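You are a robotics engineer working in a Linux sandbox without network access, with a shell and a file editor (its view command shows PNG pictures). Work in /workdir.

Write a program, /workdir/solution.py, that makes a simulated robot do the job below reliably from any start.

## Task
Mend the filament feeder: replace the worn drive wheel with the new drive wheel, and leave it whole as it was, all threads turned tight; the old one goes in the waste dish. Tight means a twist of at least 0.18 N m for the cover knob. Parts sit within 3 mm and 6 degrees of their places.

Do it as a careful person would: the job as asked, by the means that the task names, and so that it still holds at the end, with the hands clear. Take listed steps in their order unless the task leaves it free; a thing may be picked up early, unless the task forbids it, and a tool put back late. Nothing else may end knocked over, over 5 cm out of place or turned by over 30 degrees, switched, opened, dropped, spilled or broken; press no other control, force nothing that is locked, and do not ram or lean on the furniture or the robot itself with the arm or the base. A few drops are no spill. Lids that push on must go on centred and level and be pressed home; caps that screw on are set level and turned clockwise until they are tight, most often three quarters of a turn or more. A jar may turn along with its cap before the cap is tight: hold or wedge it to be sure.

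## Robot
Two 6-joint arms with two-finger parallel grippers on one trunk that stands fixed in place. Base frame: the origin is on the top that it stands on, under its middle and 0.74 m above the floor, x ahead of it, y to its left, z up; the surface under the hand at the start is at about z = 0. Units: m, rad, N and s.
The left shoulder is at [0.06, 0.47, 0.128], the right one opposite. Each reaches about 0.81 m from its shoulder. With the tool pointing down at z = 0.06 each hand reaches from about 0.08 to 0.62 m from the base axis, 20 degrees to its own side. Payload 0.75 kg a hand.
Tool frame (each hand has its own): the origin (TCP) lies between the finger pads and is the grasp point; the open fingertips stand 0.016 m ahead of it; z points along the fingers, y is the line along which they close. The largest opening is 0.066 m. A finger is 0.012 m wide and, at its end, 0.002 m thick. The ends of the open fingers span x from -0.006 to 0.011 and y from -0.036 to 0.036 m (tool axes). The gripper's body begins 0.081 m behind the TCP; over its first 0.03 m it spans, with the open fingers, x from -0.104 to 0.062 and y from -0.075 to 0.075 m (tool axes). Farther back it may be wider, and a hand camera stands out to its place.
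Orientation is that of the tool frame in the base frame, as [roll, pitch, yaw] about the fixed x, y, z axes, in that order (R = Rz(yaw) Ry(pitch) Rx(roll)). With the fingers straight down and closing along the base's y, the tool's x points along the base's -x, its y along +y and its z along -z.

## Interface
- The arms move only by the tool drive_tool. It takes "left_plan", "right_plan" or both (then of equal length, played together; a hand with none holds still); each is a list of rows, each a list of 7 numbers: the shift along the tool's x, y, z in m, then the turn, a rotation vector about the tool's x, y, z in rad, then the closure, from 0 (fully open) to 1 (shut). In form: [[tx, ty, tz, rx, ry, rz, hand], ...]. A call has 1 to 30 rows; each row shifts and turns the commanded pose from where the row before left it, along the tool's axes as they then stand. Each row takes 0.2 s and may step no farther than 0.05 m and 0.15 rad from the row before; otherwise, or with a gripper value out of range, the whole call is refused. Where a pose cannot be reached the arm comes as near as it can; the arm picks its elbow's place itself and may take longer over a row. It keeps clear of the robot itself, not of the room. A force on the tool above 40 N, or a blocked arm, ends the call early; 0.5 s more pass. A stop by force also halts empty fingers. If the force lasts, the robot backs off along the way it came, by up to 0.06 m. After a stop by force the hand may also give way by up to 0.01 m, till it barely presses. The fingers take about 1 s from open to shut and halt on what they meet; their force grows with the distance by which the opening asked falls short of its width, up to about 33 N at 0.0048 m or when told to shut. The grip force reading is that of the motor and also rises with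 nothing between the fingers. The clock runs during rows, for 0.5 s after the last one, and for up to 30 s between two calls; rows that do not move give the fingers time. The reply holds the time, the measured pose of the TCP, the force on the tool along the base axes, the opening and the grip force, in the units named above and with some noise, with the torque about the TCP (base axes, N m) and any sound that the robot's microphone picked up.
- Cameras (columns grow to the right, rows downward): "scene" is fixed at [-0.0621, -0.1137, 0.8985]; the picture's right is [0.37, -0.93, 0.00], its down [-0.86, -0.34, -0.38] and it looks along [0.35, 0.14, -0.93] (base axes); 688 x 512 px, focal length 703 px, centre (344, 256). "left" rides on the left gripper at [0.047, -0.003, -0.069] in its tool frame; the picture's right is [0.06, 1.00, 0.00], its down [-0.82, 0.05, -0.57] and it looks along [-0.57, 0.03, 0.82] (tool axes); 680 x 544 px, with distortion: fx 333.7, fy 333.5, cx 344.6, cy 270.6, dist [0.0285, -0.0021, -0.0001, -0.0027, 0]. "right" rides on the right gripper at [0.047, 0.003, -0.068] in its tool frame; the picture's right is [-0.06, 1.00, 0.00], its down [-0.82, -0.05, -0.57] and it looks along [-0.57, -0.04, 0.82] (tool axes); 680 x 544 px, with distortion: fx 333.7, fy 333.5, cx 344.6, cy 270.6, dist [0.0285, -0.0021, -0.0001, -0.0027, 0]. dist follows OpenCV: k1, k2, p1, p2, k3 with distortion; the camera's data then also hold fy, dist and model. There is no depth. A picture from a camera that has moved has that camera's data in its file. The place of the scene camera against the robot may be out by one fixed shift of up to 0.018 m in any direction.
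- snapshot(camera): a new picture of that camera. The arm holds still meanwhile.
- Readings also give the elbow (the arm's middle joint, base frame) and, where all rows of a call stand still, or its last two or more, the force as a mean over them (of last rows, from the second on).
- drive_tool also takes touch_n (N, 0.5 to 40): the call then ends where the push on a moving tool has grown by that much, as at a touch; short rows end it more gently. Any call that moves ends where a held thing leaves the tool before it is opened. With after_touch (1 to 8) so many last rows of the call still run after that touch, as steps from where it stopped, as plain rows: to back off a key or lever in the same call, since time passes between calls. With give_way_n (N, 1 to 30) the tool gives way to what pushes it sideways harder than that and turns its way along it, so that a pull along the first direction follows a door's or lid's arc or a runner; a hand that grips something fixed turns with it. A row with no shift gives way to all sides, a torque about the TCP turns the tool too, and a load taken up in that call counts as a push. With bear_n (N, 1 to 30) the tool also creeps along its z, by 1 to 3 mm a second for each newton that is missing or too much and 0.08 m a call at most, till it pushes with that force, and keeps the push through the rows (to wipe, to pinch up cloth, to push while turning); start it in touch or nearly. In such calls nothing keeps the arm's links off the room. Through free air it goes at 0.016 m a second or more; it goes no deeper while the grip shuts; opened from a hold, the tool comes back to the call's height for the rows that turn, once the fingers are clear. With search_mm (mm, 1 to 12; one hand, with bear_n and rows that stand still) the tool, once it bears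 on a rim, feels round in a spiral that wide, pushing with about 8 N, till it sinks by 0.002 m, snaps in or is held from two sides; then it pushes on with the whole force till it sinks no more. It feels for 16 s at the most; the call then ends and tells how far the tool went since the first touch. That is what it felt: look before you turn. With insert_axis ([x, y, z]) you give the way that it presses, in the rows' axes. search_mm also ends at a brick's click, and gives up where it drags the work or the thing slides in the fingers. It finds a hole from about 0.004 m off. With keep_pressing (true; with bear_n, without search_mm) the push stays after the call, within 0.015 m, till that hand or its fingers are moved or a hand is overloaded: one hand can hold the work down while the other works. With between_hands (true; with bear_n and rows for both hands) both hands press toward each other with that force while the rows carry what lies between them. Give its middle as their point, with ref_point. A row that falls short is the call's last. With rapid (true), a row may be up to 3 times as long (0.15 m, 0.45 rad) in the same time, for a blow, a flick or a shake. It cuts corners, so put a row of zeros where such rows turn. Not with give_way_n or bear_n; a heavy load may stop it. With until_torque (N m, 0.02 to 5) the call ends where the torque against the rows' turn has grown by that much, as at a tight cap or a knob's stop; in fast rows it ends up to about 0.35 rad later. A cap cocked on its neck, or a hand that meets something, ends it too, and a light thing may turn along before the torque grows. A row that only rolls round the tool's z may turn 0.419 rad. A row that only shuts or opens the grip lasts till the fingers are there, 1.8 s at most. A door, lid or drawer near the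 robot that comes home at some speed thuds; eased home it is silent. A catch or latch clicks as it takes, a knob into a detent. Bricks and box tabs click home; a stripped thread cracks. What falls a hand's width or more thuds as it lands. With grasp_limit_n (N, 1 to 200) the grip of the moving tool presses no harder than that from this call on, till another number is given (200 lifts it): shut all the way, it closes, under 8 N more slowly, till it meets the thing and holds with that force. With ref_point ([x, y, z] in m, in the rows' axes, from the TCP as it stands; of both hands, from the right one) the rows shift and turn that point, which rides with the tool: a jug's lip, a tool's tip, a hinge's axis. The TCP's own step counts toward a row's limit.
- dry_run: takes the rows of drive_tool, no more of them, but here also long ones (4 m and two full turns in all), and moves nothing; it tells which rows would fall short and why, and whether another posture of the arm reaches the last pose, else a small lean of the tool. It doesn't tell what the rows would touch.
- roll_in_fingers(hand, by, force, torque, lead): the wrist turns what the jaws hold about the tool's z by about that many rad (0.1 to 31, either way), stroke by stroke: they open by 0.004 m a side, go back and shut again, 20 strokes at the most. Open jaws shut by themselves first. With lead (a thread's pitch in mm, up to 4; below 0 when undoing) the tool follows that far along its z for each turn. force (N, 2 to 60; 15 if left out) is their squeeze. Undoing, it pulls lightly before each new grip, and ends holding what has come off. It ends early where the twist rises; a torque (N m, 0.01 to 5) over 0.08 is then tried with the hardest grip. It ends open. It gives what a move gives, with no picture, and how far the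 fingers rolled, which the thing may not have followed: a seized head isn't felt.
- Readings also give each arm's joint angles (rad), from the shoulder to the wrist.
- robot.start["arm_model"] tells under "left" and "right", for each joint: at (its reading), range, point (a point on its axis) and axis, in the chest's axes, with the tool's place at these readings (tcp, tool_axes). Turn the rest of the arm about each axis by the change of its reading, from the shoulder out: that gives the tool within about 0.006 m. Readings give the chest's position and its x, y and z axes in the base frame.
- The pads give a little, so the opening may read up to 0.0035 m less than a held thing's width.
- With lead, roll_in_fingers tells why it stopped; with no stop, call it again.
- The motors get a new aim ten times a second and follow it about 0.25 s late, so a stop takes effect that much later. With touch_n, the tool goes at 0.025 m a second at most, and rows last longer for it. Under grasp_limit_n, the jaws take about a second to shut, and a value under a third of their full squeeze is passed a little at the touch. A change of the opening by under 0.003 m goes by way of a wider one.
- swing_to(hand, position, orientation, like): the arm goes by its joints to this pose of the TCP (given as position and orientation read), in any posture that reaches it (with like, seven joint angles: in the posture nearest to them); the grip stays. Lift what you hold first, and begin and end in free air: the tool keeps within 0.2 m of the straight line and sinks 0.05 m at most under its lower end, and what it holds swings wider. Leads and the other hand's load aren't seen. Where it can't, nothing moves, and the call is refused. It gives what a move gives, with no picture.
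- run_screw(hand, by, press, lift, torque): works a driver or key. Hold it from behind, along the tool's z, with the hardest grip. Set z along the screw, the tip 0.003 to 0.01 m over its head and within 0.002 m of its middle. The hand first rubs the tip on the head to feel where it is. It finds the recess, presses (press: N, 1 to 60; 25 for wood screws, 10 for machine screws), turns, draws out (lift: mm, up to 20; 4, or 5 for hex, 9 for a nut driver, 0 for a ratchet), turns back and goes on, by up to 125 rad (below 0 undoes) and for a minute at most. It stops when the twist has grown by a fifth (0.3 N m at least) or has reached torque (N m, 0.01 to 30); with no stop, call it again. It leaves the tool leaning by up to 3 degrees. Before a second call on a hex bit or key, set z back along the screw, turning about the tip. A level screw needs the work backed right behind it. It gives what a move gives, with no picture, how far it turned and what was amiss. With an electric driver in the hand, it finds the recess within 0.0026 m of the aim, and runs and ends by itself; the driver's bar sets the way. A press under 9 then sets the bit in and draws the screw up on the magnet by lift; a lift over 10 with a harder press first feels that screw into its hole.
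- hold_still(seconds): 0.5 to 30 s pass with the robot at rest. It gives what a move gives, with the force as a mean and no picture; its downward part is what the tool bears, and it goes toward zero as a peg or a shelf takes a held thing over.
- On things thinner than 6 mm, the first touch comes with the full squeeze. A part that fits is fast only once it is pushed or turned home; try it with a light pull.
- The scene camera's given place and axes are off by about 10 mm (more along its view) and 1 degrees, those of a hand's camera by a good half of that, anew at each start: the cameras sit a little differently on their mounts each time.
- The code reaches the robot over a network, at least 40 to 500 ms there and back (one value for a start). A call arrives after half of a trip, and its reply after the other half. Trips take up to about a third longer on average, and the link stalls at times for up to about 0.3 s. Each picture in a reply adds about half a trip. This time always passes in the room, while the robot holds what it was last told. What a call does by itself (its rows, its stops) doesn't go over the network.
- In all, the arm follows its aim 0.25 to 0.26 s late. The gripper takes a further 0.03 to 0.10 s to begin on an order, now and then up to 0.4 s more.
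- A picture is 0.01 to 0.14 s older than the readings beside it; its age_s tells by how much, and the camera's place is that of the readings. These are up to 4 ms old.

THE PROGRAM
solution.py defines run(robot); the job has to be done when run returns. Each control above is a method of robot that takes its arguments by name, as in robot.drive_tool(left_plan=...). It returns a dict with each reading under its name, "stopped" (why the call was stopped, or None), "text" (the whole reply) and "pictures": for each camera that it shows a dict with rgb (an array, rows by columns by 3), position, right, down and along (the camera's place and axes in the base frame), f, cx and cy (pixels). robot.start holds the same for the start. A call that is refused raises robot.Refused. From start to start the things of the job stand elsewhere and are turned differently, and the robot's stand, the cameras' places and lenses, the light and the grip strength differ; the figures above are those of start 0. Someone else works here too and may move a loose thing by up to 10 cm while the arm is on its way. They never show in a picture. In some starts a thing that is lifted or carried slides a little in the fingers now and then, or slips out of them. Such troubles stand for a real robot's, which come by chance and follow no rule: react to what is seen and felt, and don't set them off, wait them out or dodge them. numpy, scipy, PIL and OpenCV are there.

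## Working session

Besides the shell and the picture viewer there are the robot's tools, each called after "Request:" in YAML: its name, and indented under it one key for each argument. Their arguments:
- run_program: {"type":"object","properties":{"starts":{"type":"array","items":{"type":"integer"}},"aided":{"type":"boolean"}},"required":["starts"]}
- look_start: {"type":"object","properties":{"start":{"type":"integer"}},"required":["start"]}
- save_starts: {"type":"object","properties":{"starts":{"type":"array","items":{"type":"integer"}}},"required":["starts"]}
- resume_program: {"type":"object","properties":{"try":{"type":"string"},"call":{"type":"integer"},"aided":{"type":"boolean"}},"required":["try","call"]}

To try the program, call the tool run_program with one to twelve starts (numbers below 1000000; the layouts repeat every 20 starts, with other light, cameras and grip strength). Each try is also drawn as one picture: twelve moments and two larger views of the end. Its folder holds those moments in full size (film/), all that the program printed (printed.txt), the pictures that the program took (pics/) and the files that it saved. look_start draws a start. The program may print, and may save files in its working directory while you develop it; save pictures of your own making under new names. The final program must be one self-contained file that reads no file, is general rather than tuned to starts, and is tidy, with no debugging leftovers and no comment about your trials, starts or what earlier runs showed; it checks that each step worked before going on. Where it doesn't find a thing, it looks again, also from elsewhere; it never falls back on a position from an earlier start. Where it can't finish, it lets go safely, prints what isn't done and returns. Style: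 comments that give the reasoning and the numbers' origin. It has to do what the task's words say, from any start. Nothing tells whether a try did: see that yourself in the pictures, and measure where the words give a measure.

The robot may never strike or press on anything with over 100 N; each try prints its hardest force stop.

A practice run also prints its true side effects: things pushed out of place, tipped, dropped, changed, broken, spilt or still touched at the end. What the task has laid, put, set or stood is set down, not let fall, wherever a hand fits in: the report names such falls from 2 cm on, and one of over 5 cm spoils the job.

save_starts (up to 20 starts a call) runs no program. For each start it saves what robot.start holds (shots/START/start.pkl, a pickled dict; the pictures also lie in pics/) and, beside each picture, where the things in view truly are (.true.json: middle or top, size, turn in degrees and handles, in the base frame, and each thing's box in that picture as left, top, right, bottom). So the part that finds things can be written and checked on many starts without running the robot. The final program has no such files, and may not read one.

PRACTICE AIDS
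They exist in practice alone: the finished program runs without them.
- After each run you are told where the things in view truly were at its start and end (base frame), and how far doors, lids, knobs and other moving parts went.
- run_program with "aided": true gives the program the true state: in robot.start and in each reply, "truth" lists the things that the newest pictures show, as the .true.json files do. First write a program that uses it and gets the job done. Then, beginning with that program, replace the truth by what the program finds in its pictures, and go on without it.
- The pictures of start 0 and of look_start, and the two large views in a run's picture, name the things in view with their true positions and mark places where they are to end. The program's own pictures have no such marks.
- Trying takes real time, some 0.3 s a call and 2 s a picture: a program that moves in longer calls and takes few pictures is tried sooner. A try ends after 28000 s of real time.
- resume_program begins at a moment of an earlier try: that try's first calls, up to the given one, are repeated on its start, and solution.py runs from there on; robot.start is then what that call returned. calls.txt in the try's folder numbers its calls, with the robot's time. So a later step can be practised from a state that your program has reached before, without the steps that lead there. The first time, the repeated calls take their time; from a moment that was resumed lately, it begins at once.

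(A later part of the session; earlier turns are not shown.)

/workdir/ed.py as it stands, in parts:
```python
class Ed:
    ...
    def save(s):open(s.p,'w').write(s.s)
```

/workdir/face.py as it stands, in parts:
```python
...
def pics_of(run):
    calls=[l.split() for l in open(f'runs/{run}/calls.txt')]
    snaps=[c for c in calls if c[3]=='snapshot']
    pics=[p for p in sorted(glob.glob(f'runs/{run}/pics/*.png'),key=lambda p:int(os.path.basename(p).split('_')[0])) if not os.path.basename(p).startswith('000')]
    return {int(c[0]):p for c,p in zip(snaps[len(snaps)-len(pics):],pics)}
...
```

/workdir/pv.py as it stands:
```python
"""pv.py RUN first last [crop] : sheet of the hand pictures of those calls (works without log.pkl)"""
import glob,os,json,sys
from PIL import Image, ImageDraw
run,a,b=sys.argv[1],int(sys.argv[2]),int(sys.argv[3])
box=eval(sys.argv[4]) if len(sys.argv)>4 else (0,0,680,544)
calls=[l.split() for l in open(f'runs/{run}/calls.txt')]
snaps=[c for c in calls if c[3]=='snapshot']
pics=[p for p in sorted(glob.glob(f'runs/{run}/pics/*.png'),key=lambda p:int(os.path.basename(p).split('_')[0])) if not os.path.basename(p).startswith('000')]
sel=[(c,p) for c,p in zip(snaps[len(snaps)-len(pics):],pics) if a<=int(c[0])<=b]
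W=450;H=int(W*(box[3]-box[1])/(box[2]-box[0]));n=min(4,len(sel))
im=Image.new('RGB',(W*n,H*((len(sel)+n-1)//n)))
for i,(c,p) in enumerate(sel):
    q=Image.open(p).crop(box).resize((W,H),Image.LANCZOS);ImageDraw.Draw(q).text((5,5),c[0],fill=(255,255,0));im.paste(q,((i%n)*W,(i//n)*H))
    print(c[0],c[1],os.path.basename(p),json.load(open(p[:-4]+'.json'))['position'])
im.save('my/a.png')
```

View /workdir/my/a.png

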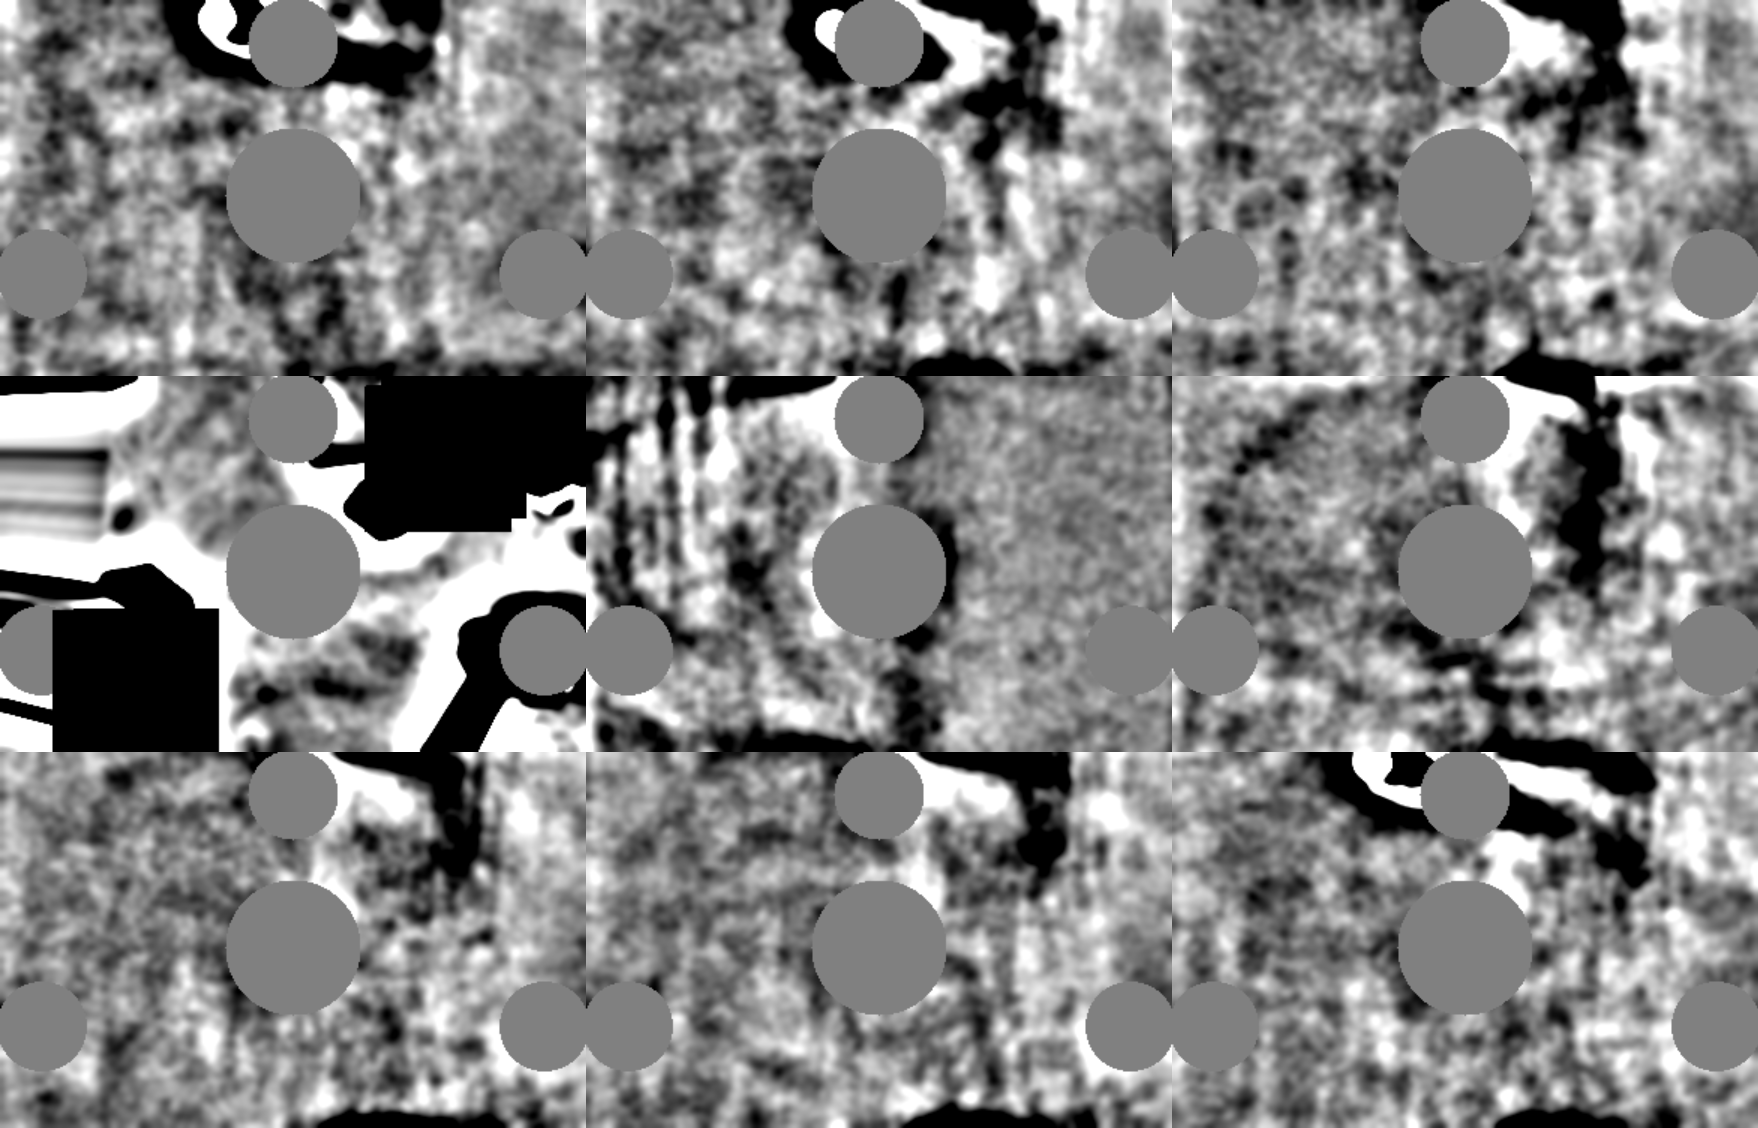

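View /workdir/runs/050_start731/film.png

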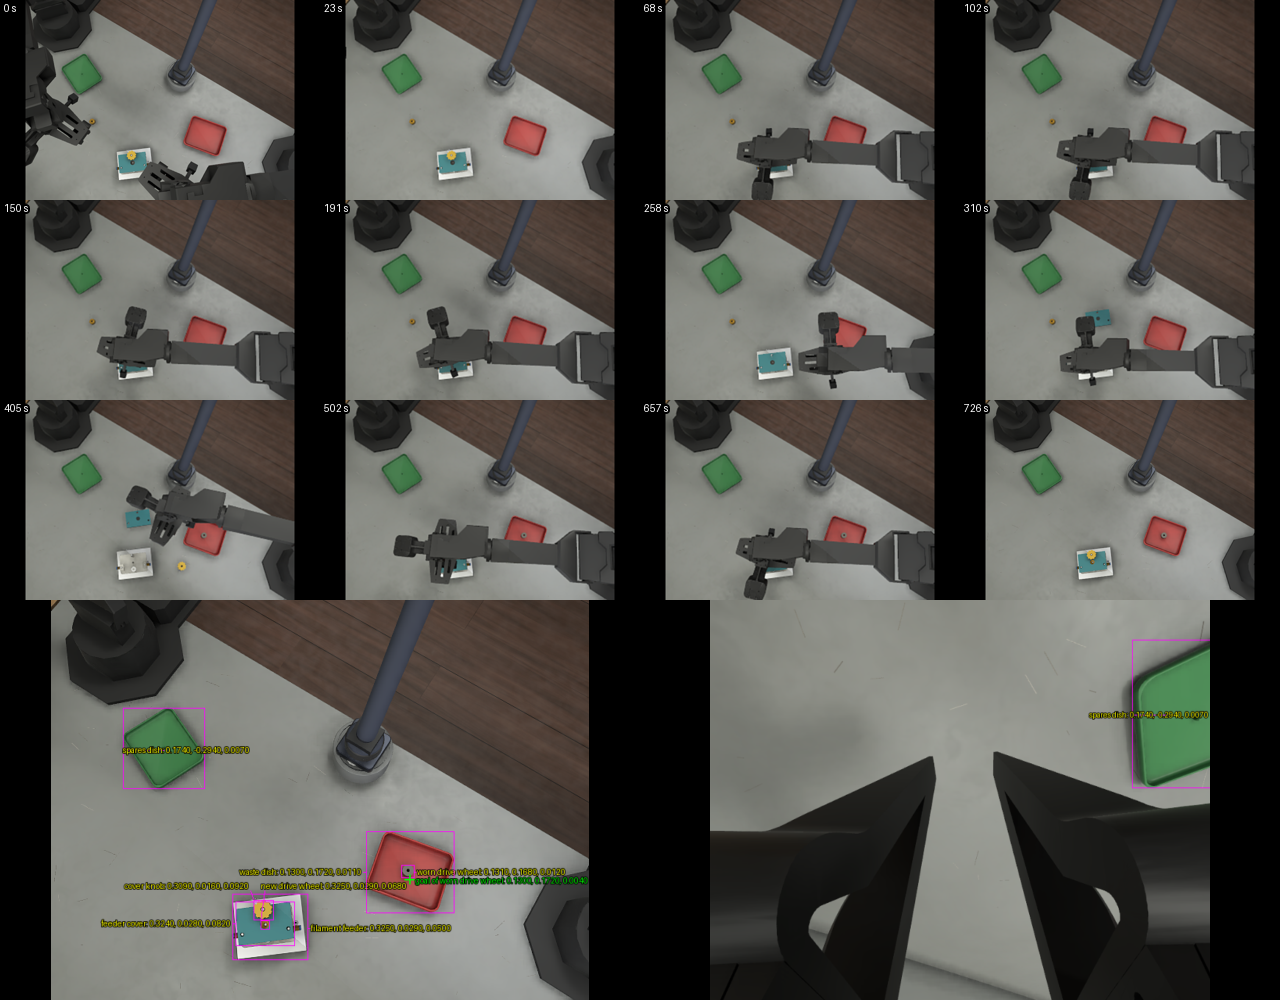

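```bash
cd /workdir; for r in 049_start711 050_start731; do grep snapshot runs/$r/calls.txt | awk '{printf "%s ",$1}'; echo; done; ls runs/050_start731/pics | grep scene.png
```

```text
3 7 11 16 19 22 26 28 30 32 40 47 53 60 68 76 86 94 101 111 119 128 135 141 147 149 151 152 156 166 171 173 175 179 181 183 184 188 198 203 205 207 211 213 215 216 219 222 233 237 241 243 245 248 252 263 268 273 275 277 283 285 287 289 299 302 306 310 312 314 319 322 324 326 328 330 343 346 349 353 355 357 363 365 367 369 373 379 382 387 389 391 393 401 407 416 424 432 439 448 456 463 470 479 485 492 501 509 
3 8 12 16 19 22 26 28 30 32 39 46 54 62 70 78 85 93 100 107 114 120 126 134 139 141 143 144 152 156 158 160 164 166 168 169 173 184 189 191 193 197 199 201 202 205 208 218 222 226 228 230 233 237 245 250 254 256 258 264 266 268 270 272 283 286 290 294 296 298 303 306 308 310 312 322 325 328 332 334 336 342 344 346 348 350 352 360 363 368 370 372 374 382 388 395 401 408 415 421 427 434 441 447 454 460 467 474 
000_scene.png
023_scene.png
171_scene.png
198_scene.png
233_scene.png
266_scene.png
```

```bash
cd /workdir && python3 pv.py 050_start731 139 164 | cut -c1-80
```

```text
139 236.1 165_left.png [0.3393, 0.0504, 0.1847]
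141 237.9 167_left.png [0.3393, 0.0507, 0.1916]
143 240.0 170_left.png [0.3402, 0.0506, 0.1998]
144 240.5 171_scene.png [0.3033, 0.1195, 0.8959]
152 259.8 180_left.png [0.2835, 0.1867, 0.2155]
156 266.2 184_left.png [0.2867, 0.0658, 0.2037]
158 267.9 186_left.png [0.2852, 0.067, 0.1784]
160 269.6 188_left.png [0.2865, 0.064, 0.1677]
164 273.9 193_left.png [0.287, 0.0641, 0.165]
```

View /workdir/my/a.png

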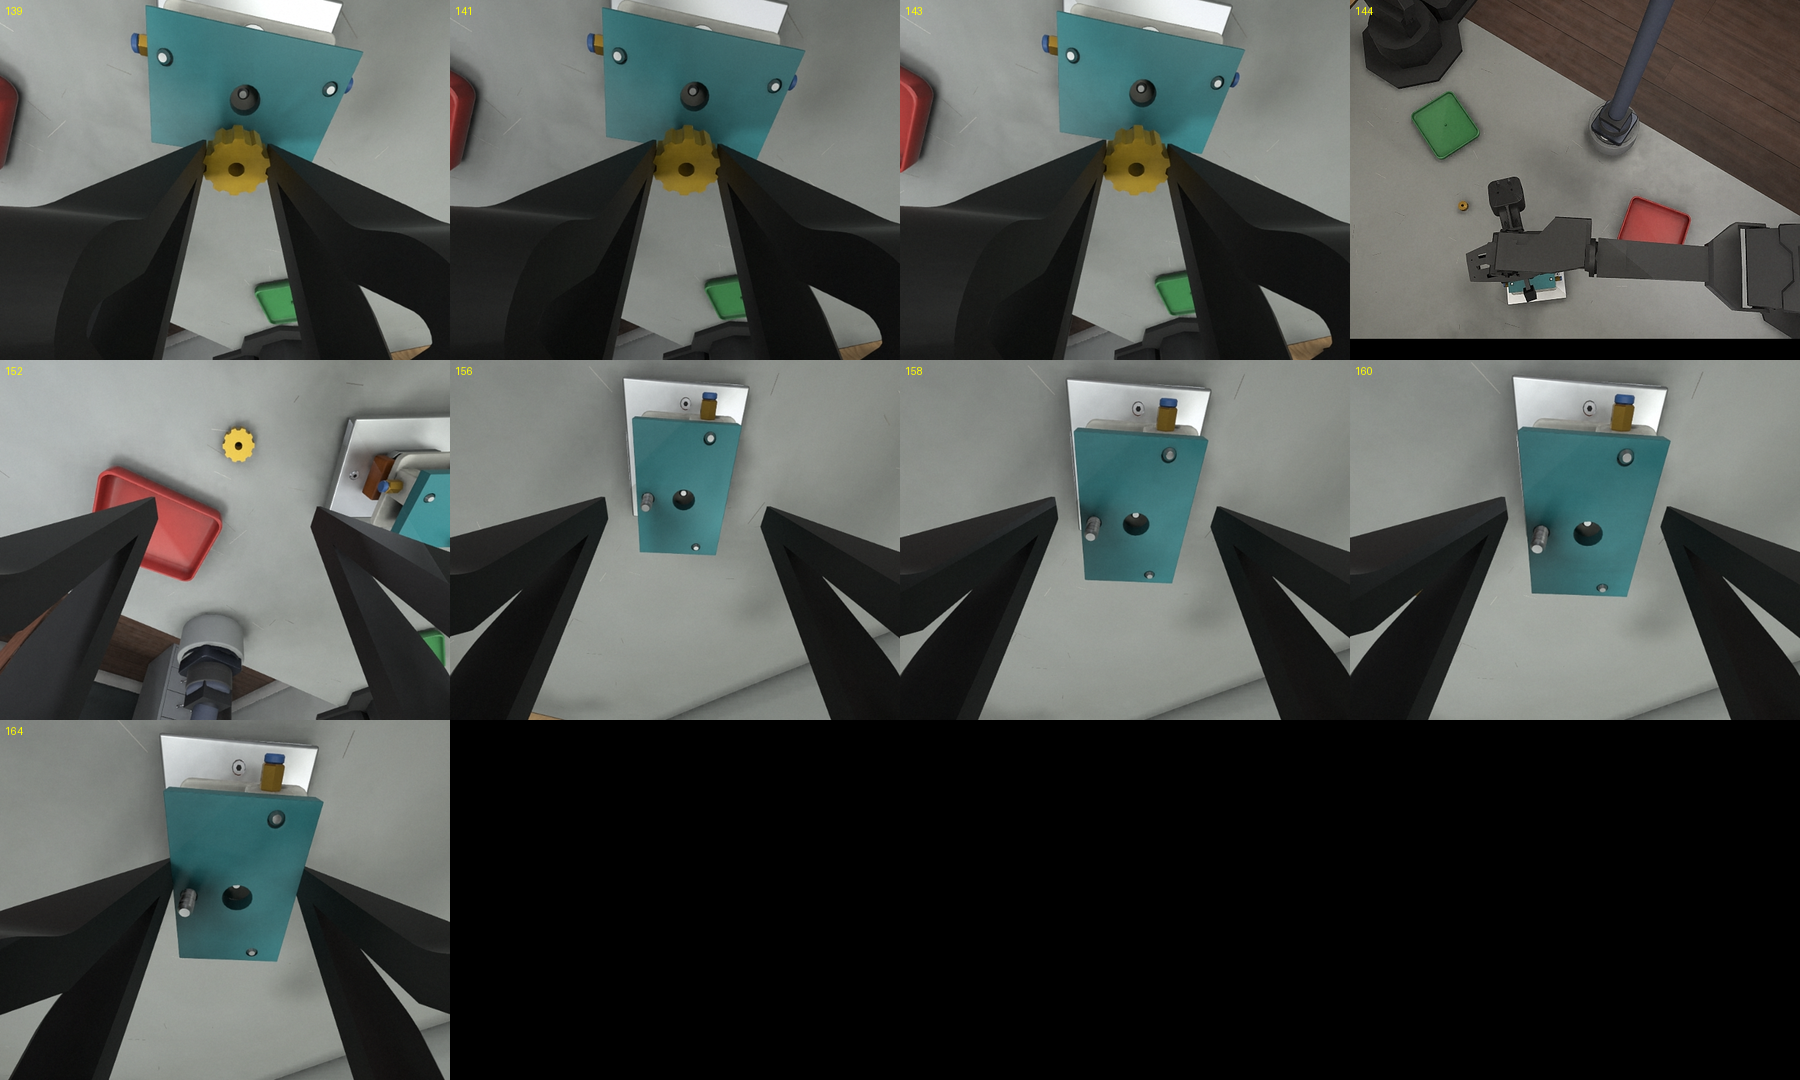

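Request:
run_program:
  starts: [741,742,743,744,745,746,747,748,749,750,753,759]
  aided: false

```text
start 741: the program ran to its end; ended at 658 s after 463 calls; force stops 0; side effects: none; picture: runs/051_start741/film.png
truly, at the start (base frame, m): filament feeder middle [0.211, -0.014, 0.05], turned 120.0 degrees; new drive wheel middle [0.227, 0.134, 0.008], turned 85.0 degrees; feeder cover middle [0.212, -0.013, 0.082], turned 120.0 degrees; cover knob middle [0.228, -0.004, 0.092], turned 120.0 degrees; worn drive wheel middle [0.211, -0.014, 0.068], turned 120.0 degrees; waste top [0.269, -0.185, 0.004], turned 72.0 degrees; waste dish middle [0.269, -0.185, 0.011], turned 72.0 degrees; spares dish middle [0.325, 0.2, 0.007], turned 67.0 degrees
truly, at the end (base frame, m): filament feeder middle [0.213, -0.014, 0.05], turned 119.0 degrees; new drive wheel middle [0.213, -0.014, 0.068], turned 1.0 degrees; feeder cover middle [0.214, -0.013, 0.082], turned 119.0 degrees; cover knob middle [0.231, -0.004, 0.092], turned 86.0 degrees; worn drive wheel middle [0.276, -0.181, 0.012], turned 81.0 degrees; waste top [0.269, -0.184, 0.004], turned 72.0 degrees; spares dish middle [0.325, 0.2, 0.007], turned 67.0 degrees; waste dish middle [0.269, -0.184, 0.011], turned 72.0 degrees
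Trouble: the new wheel is not where it was.
Done.

start 742: the program ran to its end; ended at 628 s after 436 calls; force stops 0; side effects: none; picture: runs/051_start742/film.png
truly, at the start (base frame, m): filament feeder middle [0.209, -0.031, 0.05], turned 59.0 degrees; new drive wheel middle [0.064, 0.184, 0.008], turned 18.0 degrees; feeder cover middle [0.21, -0.031, 0.082], turned 59.0 degrees; cover knob middle [0.226, -0.042, 0.092], turned 59.0 degrees; worn drive wheel middle [0.209, -0.031, 0.068], turned 59.0 degrees; waste top [0.192, -0.23, 0.004], turned 87.0 degrees; waste dish middle [0.192, -0.23, 0.011], turned 87.0 degrees; spares dish middle [0.213, 0.242, 0.007], turned 97.0 degrees
truly, at the end (base frame, m): filament feeder middle [0.21, -0.031, 0.05], turned 59.0 degrees; new drive wheel middle [0.21, -0.031, 0.068], turned 73.0 degrees; feeder cover middle [0.211, -0.031, 0.082], turned 59.0 degrees; cover knob middle [0.227, -0.042, 0.092], turned -39.0 degrees; worn drive wheel middle [0.195, -0.228, 0.012], turned -79.0 degrees; waste top [0.193, -0.229, 0.004], turned 87.0 degrees; spares dish middle [0.213, 0.242, 0.007], turned 97.0 degrees; waste dish middle [0.193, -0.229, 0.011], turned 87.0 degrees
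Done.

start 743: the program ran to its end; ended at 920 s after 489 calls; force stops 0; side effects: none; picture: runs/051_start743/film.png
truly, at the start (base frame, m): filament feeder middle [0.167, -0.008, 0.05], turned 99.0 degrees; new drive wheel middle [0.274, 0.238, 0.008], turned -49.0 degrees; feeder cover middle [0.168, -0.008, 0.082], turned 99.0 degrees; cover knob middle [0.188, -0.005, 0.092], turned 99.0 degrees; waste top [0.155, -0.229, 0.004], turned 75.0 degrees; waste dish middle [0.155, -0.229, 0.011], turned 75.0 degrees; spares dish middle [0.145, 0.211, 0.007], turned 107.0 degrees
truly, at the end (base frame, m): filament feeder middle [0.173, -0.009, 0.05], turned 98.0 degrees; new drive wheel middle [0.173, -0.009, 0.068], turned 5.0 degrees; feeder cover middle [0.175, -0.008, 0.082], turned 98.0 degrees; cover knob middle [0.193, -0.006, 0.092], turned -131.0 degrees; worn drive wheel middle [0.149, -0.229, 0.012], turned 87.0 degrees; waste top [0.156, -0.226, 0.004], turned 75.0 degrees; waste dish middle [0.156, -0.226, 0.011], turned 75.0 degrees; spares dish middle [0.145, 0.211, 0.007], turned 107.0 degrees
Done.

start 744: the program ran to its end; ended at 674 s after 344 calls; force stops 0; side effects: none; picture: runs/051_start744/film.png
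truly, at the start (base frame, m): filament feeder middle [0.148, 0.016, 0.05], turned 72.0 degrees; new drive wheel middle [0.15, -0.103, 0.008], turned 180.0 degrees; feeder cover middle [0.149, 0.015, 0.082], turned 72.0 degrees; cover knob middle [0.167, 0.009, 0.092], turned 72.0 degrees; worn drive wheel middle [0.148, 0.016, 0.068], turned 72.0 degrees; waste top [0.199, -0.28, 0.004], turned 56.0 degrees; waste dish middle [0.199, -0.28, 0.011], turned 56.0 degrees; spares dish middle [0.144, 0.183, 0.007], turned 62.0 degrees
truly, at the end (base frame, m): filament feeder middle [0.148, 0.015, 0.05], turned 72.0 degrees; new drive wheel middle [0.148, 0.016, 0.068], turned 143.0 degrees; feeder cover middle [0.107, 0.164, 0.016], turned 22.0 degrees; cover knob middle [0.292, -0.023, 0.007], turned 5.0 degrees; worn drive wheel middle [0.2, -0.272, 0.012], turned 61.0 degrees; waste top [0.199, -0.28, 0.004], turned 56.0 degrees; waste dish middle [0.199, -0.28, 0.011], turned 56.0 degrees; green wiping cloth middle [0.244, -0.782, 0.023], its own corners [[0.283, -0.887, 0.002], [0.279, -0.799, 0.001], [0.179, -0.703, 0.001], [0.272, -0.828, 0.024]], 18% lying open; spares dish middle [0.144, 0.182, 0.007], turned 63.0 degrees
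Trouble: the fingers missed the cover.
Trouble: the cover is not where it was.
Trouble: the cover is not where it was.
Trouble: the cover is not where it was.
Trouble: the cover is not where it was.
Trouble: the cover is not where it was.
Giving up: the cover is not where it was.
Not done: the cover is not on its seat; the knob is not on its seat; the knob has not been tightened.

start 745: the program ran to its end; ended at 682 s after 446 calls; force stops 0; side effects: none; picture: runs/051_start745/film.png
truly, at the start (base frame, m): filament feeder middle [0.173, 0.004, 0.05], turned -46.0 degrees; new drive wheel middle [0.289, 0.028, 0.008], turned -51.0 degrees; feeder cover middle [0.172, 0.003, 0.082], turned -46.0 degrees; cover knob middle [0.158, -0.01, 0.092], turned -46.0 degrees; worn drive wheel middle [0.173, 0.004, 0.068], turned -46.0 degrees; waste top [0.226, 0.223, 0.004], turned -111.0 degrees; waste dish middle [0.226, 0.223, 0.011], turned -111.0 degrees; spares dish middle [0.197, -0.247, 0.007], turned -53.0 degrees; cloth tray middle [0.388, 0.675, 0.013], turned -90.0 degrees
truly, at the end (base frame, m): filament feeder middle [0.172, 0.004, 0.05], turned -46.0 degrees; new drive wheel middle [0.172, 0.005, 0.068], turned 60.0 degrees; feeder cover middle [0.171, 0.004, 0.082], turned -45.0 degrees; cover knob middle [0.157, -0.01, 0.092], turned -105.0 degrees; worn drive wheel middle [0.23, 0.217, 0.012], turned -115.0 degrees; waste top [0.227, 0.221, 0.004], turned -111.0 degrees; cloth tray middle [0.388, 0.675, 0.013], turned -90.0 degrees; spares dish middle [0.197, -0.247, 0.007], turned -53.0 degrees; waste dish middle [0.227, 0.221, 0.011], turned -111.0 degrees
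Done.

start 746: the program ran to its end; ended at 790 s after 476 calls; force stops 0; side effects: none; picture: runs/051_start746/film.png
truly, at the start (base frame, m): filament feeder middle [0.356, -0.095, 0.05], turned 88.0 degrees; new drive wheel middle [0.234, 0.176, 0.008], turned 68.0 degrees; feeder cover middle [0.357, -0.095, 0.082], turned 88.0 degrees; cover knob middle [0.376, -0.096, 0.092], turned 88.0 degrees; worn drive wheel middle [0.356, -0.095, 0.068], turned 88.0 degrees; waste top [0.308, -0.247, 0.004], turned 54.0 degrees; spares dish middle [0.356, 0.165, 0.007], turned 109.0 degrees; waste dish middle [0.308, -0.247, 0.011], turned 54.0 degrees
truly, at the end (base frame, m): filament feeder middle [0.365, -0.098, 0.05], turned 97.0 degrees; new drive wheel middle [0.365, -0.098, 0.068], turned 117.0 degrees; feeder cover middle [0.366, -0.098, 0.082], turned 98.0 degrees; cover knob middle [0.385, -0.096, 0.092], turned 21.0 degrees; worn drive wheel middle [0.311, -0.243, 0.012], turned 56.0 degrees; waste top [0.309, -0.247, 0.004], turned 54.0 degrees; waste dish middle [0.309, -0.247, 0.011], turned 54.0 degrees; spares dish middle [0.356, 0.165, 0.007], turned 109.0 degrees
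Done.

start 747: the program ran to its end; ended at 650 s after 440 calls; force stops 0; side effects: none; picture: runs/051_start747/film.png
truly, at the start (base frame, m): filament feeder middle [0.214, -0.014, 0.05], turned 118.0 degrees; new drive wheel middle [0.226, 0.235, 0.008], turned -170.0 degrees; feeder cover middle [0.215, -0.014, 0.082], turned 118.0 degrees; cover knob middle [0.232, -0.005, 0.092], turned 118.0 degrees; worn drive wheel middle [0.214, -0.014, 0.068], turned 118.0 degrees; waste top [0.227, -0.291, 0.004], turned 96.0 degrees; spares dish middle [0.303, 0.139, 0.007], turned 83.0 degrees; waste dish middle [0.227, -0.291, 0.011], turned 96.0 degrees
truly, at the end (base frame, m): filament feeder middle [0.216, -0.014, 0.05], turned 120.0 degrees; new drive wheel middle [0.217, -0.014, 0.068], turned 99.0 degrees; feeder cover middle [0.217, -0.013, 0.082], turned 120.0 degrees; cover knob middle [0.234, -0.004, 0.092], turned 87.0 degrees; worn drive wheel middle [0.227, -0.286, 0.012], turned 102.0 degrees; waste top [0.229, -0.289, 0.004], turned 96.0 degrees; waste dish middle [0.229, -0.289, 0.011], turned 96.0 degrees; spares dish middle [0.303, 0.139, 0.007], turned 83.0 degrees
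Done.

start 748: the program ran to its end; ended at 872 s after 580 calls; force stops 0; side effects: none; picture: runs/051_start748/film.png
truly, at the start (base frame, m): filament feeder middle [0.145, 0.0, 0.05], turned -54.0 degrees; new drive wheel middle [0.079, -0.213, 0.008], turned -143.0 degrees; feeder cover middle [0.144, 0.0, 0.082], turned -54.0 degrees; cover knob middle [0.128, -0.012, 0.092], turned -54.0 degrees; worn drive wheel middle [0.145, 0.0, 0.068], turned -54.0 degrees; waste top [0.141, 0.213, 0.004], turned -89.0 degrees; waste dish middle [0.141, 0.213, 0.011], turned -89.0 degrees; spares dish middle [0.212, -0.3, 0.007], turned -83.0 degrees
truly, at the end (base frame, m): filament feeder middle [0.139, -0.002, 0.05], turned -50.0 degrees; new drive wheel middle [0.14, -0.002, 0.068], turned 172.0 degrees; feeder cover middle [0.139, -0.003, 0.082], turned -49.0 degrees; cover knob middle [0.124, -0.015, 0.092], turned 40.0 degrees; worn drive wheel middle [0.146, 0.212, 0.012], turned -88.0 degrees; waste top [0.141, 0.213, 0.004], turned -89.0 degrees; spares dish middle [0.212, -0.3, 0.007], turned -83.0 degrees; waste dish middle [0.141, 0.213, 0.011], turned -89.0 degrees
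Done.

start 749: the program ran to its end; ended at 677 s after 448 calls; force stops 0; side effects: none; picture: runs/051_start749/film.png
truly, at the start (base frame, m): filament feeder middle [0.346, -0.071, 0.05], turned 90.0 degrees; new drive wheel middle [0.157, 0.015, 0.008], turned 85.0 degrees; feeder cover middle [0.347, -0.071, 0.082], turned 90.0 degrees; cover knob middle [0.367, -0.071, 0.092], turned 90.0 degrees; worn drive wheel middle [0.346, -0.071, 0.068], turned 90.0 degrees; waste top [0.232, -0.277, 0.004], turned 65.0 degrees; spares dish middle [0.329, 0.188, 0.007], turned 80.0 degrees; waste dish middle [0.232, -0.277, 0.011], turned 65.0 degrees
truly, at the end (base frame, m): filament feeder middle [0.357, -0.074, 0.05], turned 99.0 degrees; new drive wheel middle [0.358, -0.074, 0.068], turned 21.0 degrees; feeder cover middle [0.359, -0.074, 0.082], turned 100.0 degrees; cover knob middle [0.378, -0.071, 0.092], turned 14.0 degrees; worn drive wheel middle [0.233, -0.272, 0.012], turned -136.0 degrees; waste top [0.233, -0.275, 0.004], turned 65.0 degrees; waste dish middle [0.233, -0.275, 0.011], turned 65.0 degrees; green wiping cloth middle [0.344, -0.732, 0.023], its own corners [[0.383, -0.837, 0.002], [0.379, -0.749, 0.001], [0.279, -0.653, 0.001], [0.372, -0.778, 0.024]], 18% lying open; spares dish middle [0.329, 0.188, 0.007], turned 80.0 degrees
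Done.

start 750: the program ran to its end; ended at 913 s after 528 calls; force stops 0; side effects: none; picture: runs/051_start750/film.png
truly, at the start (base frame, m): filament feeder middle [0.233, -0.06, 0.05], turned 49.0 degrees; new drive wheel middle [0.254, 0.157, 0.014], turned -22.0 degrees; feeder cover middle [0.233, -0.061, 0.082], turned 49.0 degrees; cover knob middle [0.248, -0.074, 0.092], turned 49.0 degrees; worn drive wheel middle [0.233, -0.06, 0.068], turned 49.0 degrees; waste top [0.252, -0.237, 0.004], turned 82.0 degrees; spares dish middle [0.226, 0.142, 0.007], turned 106.0 degrees; waste dish middle [0.252, -0.237, 0.011], turned 82.0 degrees
truly, at the end (base frame, m): filament feeder middle [0.236, -0.06, 0.05], turned 52.0 degrees; new drive wheel middle [0.236, -0.06, 0.068], turned 99.0 degrees; feeder cover middle [0.237, -0.06, 0.082], turned 53.0 degrees; cover knob middle [0.252, -0.072, 0.092], turned 4.0 degrees; worn drive wheel middle [0.253, -0.234, 0.012], turned -107.0 degrees; waste top [0.253, -0.236, 0.004], turned 82.0 degrees; waste dish middle [0.253, -0.236, 0.011], turned 82.0 degrees; spares dish middle [0.226, 0.142, 0.007], turned 106.0 degrees
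Trouble: the new wheel is not where it was.
Done.

start 753: the program ran to its end; ended at 703 s after 487 calls; force stops 0; side effects: none; picture: runs/051_start753/film.png
truly, at the start (base frame, m): filament feeder middle [0.36, -0.088, 0.05], turned 72.0 degrees; new drive wheel middle [0.128, 0.223, 0.008], turned 152.0 degrees; feeder cover middle [0.361, -0.088, 0.082], turned 72.0 degrees; cover knob middle [0.379, -0.094, 0.092], turned 72.0 degrees; worn drive wheel middle [0.36, -0.088, 0.068], turned 72.0 degrees; waste top [0.247, -0.253, 0.004], turned 68.0 degrees; spares dish middle [0.276, 0.187, 0.007], turned 73.0 degrees; waste dish middle [0.247, -0.253, 0.011], turned 68.0 degrees
truly, at the end (base frame, m): filament feeder middle [0.364, -0.094, 0.05], turned 67.0 degrees; new drive wheel middle [0.364, -0.093, 0.068], turned 22.0 degrees; feeder cover middle [0.365, -0.093, 0.082], turned 67.0 degrees; cover knob middle [0.383, -0.101, 0.092], turned -160.0 degrees; worn drive wheel middle [0.247, -0.244, 0.012], turned 66.0 degrees; waste top [0.248, -0.25, 0.004], turned 68.0 degrees; waste dish middle [0.248, -0.25, 0.011], turned 68.0 degrees; spares dish middle [0.276, 0.187, 0.007], turned 73.0 degrees
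Done.

start 759: the program ran to its end; ended at 740 s after 486 calls; force stops 0; side effects: none; picture: runs/051_start759/film.png
truly, at the start (base frame, m): filament feeder middle [0.367, -0.028, 0.05], turned 122.0 degrees; new drive wheel middle [0.289, 0.228, 0.014], turned -78.0 degrees; feeder cover middle [0.368, -0.028, 0.082], turned 122.0 degrees; cover knob middle [0.385, -0.017, 0.092], turned 122.0 degrees; worn drive wheel middle [0.367, -0.028, 0.068], turned 122.0 degrees; waste top [0.3, -0.206, 0.004], turned 82.0 degrees; waste dish middle [0.3, -0.206, 0.011], turned 82.0 degrees; spares dish middle [0.3, 0.188, 0.007], turned 64.0 degrees
truly, at the end (base frame, m): filament feeder middle [0.367, -0.028, 0.05], turned 123.0 degrees; new drive wheel middle [0.367, -0.028, 0.068], turned 166.0 degrees; feeder cover middle [0.368, -0.028, 0.082], turned 123.0 degrees; cover knob middle [0.384, -0.017, 0.092], turned -10.0 degrees; worn drive wheel middle [0.302, -0.202, 0.012], turned 87.0 degrees; waste top [0.301, -0.205, 0.004], turned 82.0 degrees; waste dish middle [0.301, -0.205, 0.011], turned 82.0 degrees; green wiping cloth middle [0.394, -0.732, 0.023], its own corners [[0.433, -0.837, 0.002], [0.429, -0.749, 0.001], [0.329, -0.653, 0.001], [0.422, -0.778, 0.024]], 18% lying open; spares dish middle [0.3, 0.188, 0.007], turned 64.0 degrees
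Done.
```

```bash
cd /workdir; grep snapshot runs/051_start744/calls.txt | awk '{printf "%s:%s ",$1,$2}'; echo; python3 pv.py 051_start744 270 345 | cut -c1-80
```

```text
3:5.8 8:14.8 11:19.1 14:25.2 21:40.0 23:42.5 25:45.1 27:47.5 35:61.4 41:78.8 47:97.3 54:116.7 61:130.3 67:142.5 74:154.9 81:168.9 88:182.5 94:194.7 101:214.8 110:235.6 116:252.2 123:271.4 129:279.8 131:282.4 133:285.6 134:286.7 140:297.5 149:310.3 154:318.4 156:320.7 158:323.2 162:328.9 164:331.7 166:335.1 167:336.1 173:347.2 180:356.7 186:371.5 188:374.7 190:376.9 194:382.3 196:385.1 198:388.3 199:389.3 202:395.4 205:402.4 217:418.6 221:427.8 225:436.5 227:438.6 229:440.9 235:451.0 237:453.8 239:456.2 241:458.7 253:474.5 256:478.5 260:488.5 264:497.8 266:499.9 268:502.1 277:522.3 283:533.3 285:535.8 290:548.9 296:564.4 301:575.4 307:588.7 312:597.4 318:608.6 323:621.6 329:637.2 334:648.2 340:661.7 
277 522.3 317_left.png [0.1535, 0.1829, 0.2228]
283 533.3 324_left.png [0.0903, 0.162, 0.1509]
285 535.8 326_left.png [0.102, 0.172, 0.1286]
290 548.9 331_left.png [0.0568, 0.1707, 0.2287]
296 564.4 338_left.png [0.0937, 0.1635, 0.1515]
301 575.4 343_left.png [0.0887, 0.2131, 0.2233]
307 588.7 349_left.png [0.0923, 0.1616, 0.1529]
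312 597.4 355_left.png [0.1512, 0.1802, 0.2219]
318 608.6 361_left.png [0.0905, 0.1632, 0.1535]
323 621.6 366_left.png [0.0573, 0.1642, 0.2258]
329 637.2 373_left.png [0.0944, 0.1634, 0.1518]
334 648.2 378_left.png [0.0872, 0.2104, 0.2238]
340 661.7 385_left.png [0.0891, 0.1617, 0.151]
```

View /workdir/my/a.png

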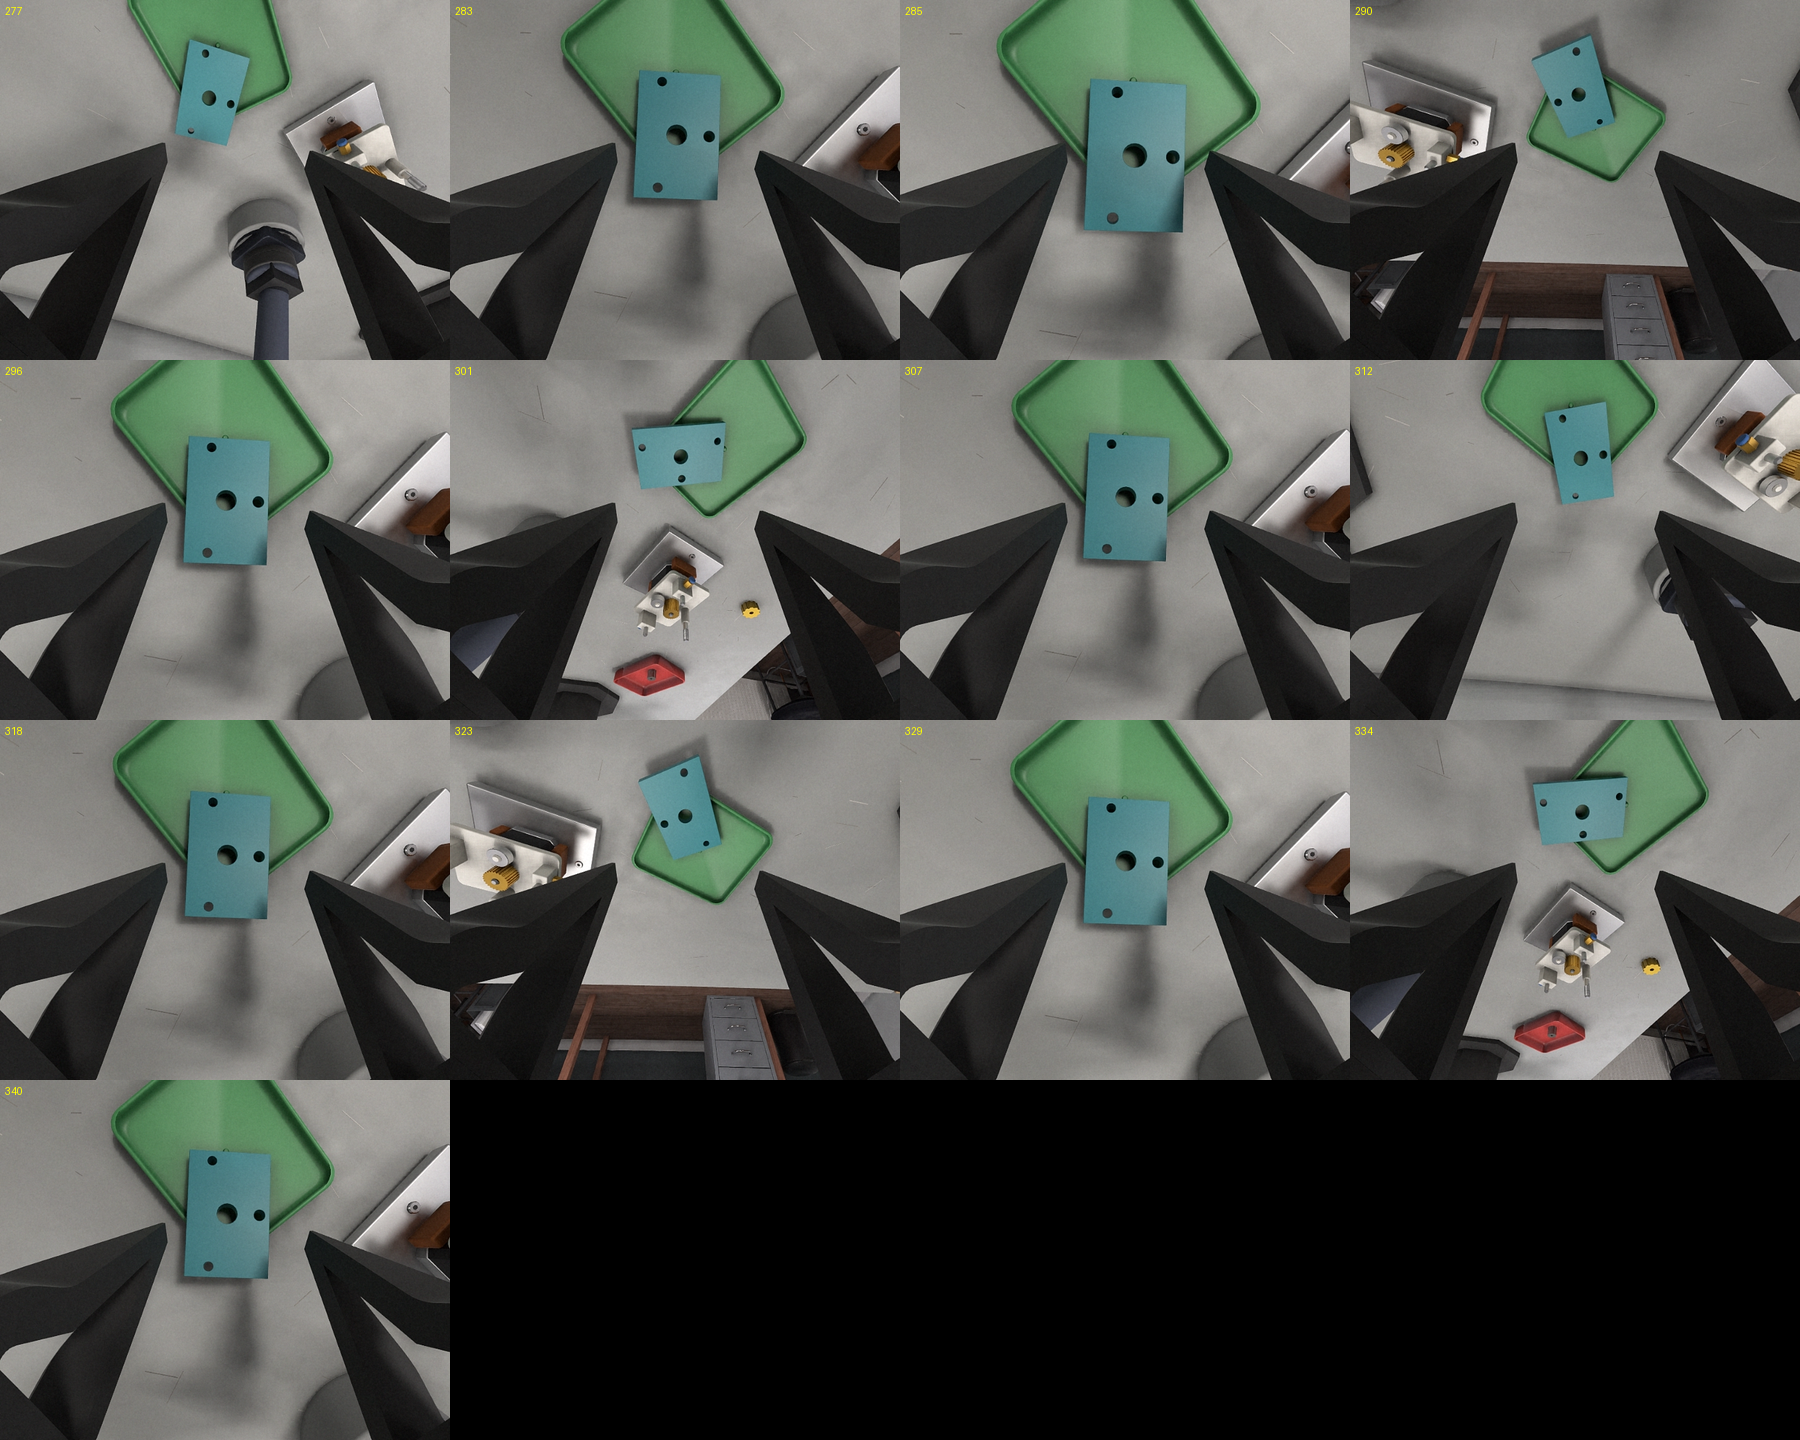

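View /workdir/runs/051_start744/film.png

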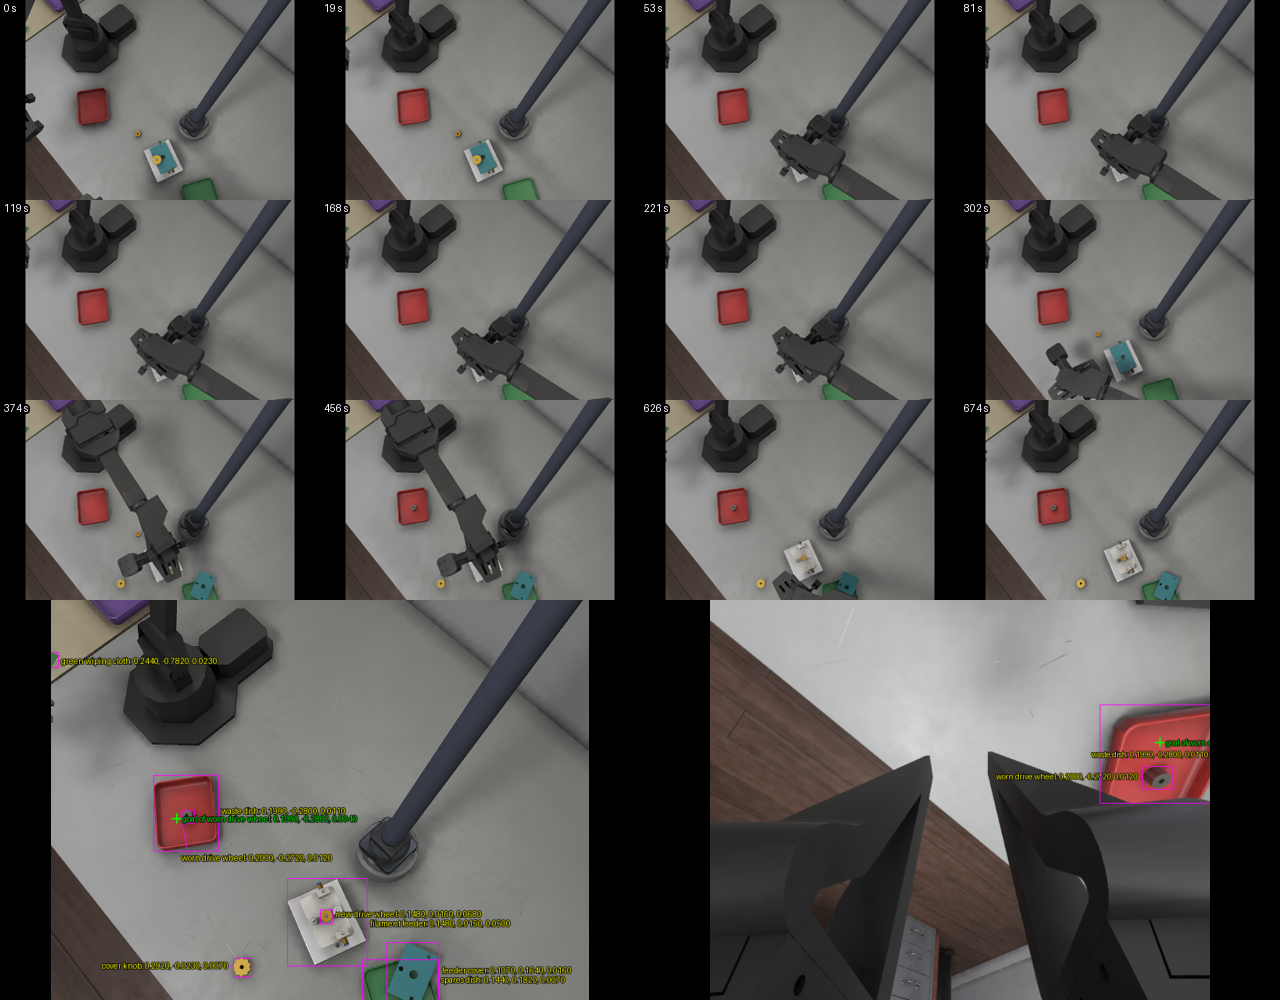

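```bash
cd /workdir && python3 - <<'E'
from face import *
from PIL import ImageDraw
d=pics_of('051_start744')
ns=[11,14,167,173,180,260,264,266,268]
im=Image.new('RGB',(1800,1440))
for i,n in enumerate(ns):
    q=Image.open(d[n]).resize((600,480),Image.LANCZOS);ImageDraw.Draw(q).text((5,5),str(n),fill=(255,255,0));im.paste(q,((i%3)*600,(i//3)*480))
im.save('my/a.png')
E
```

```text
(no output)
```

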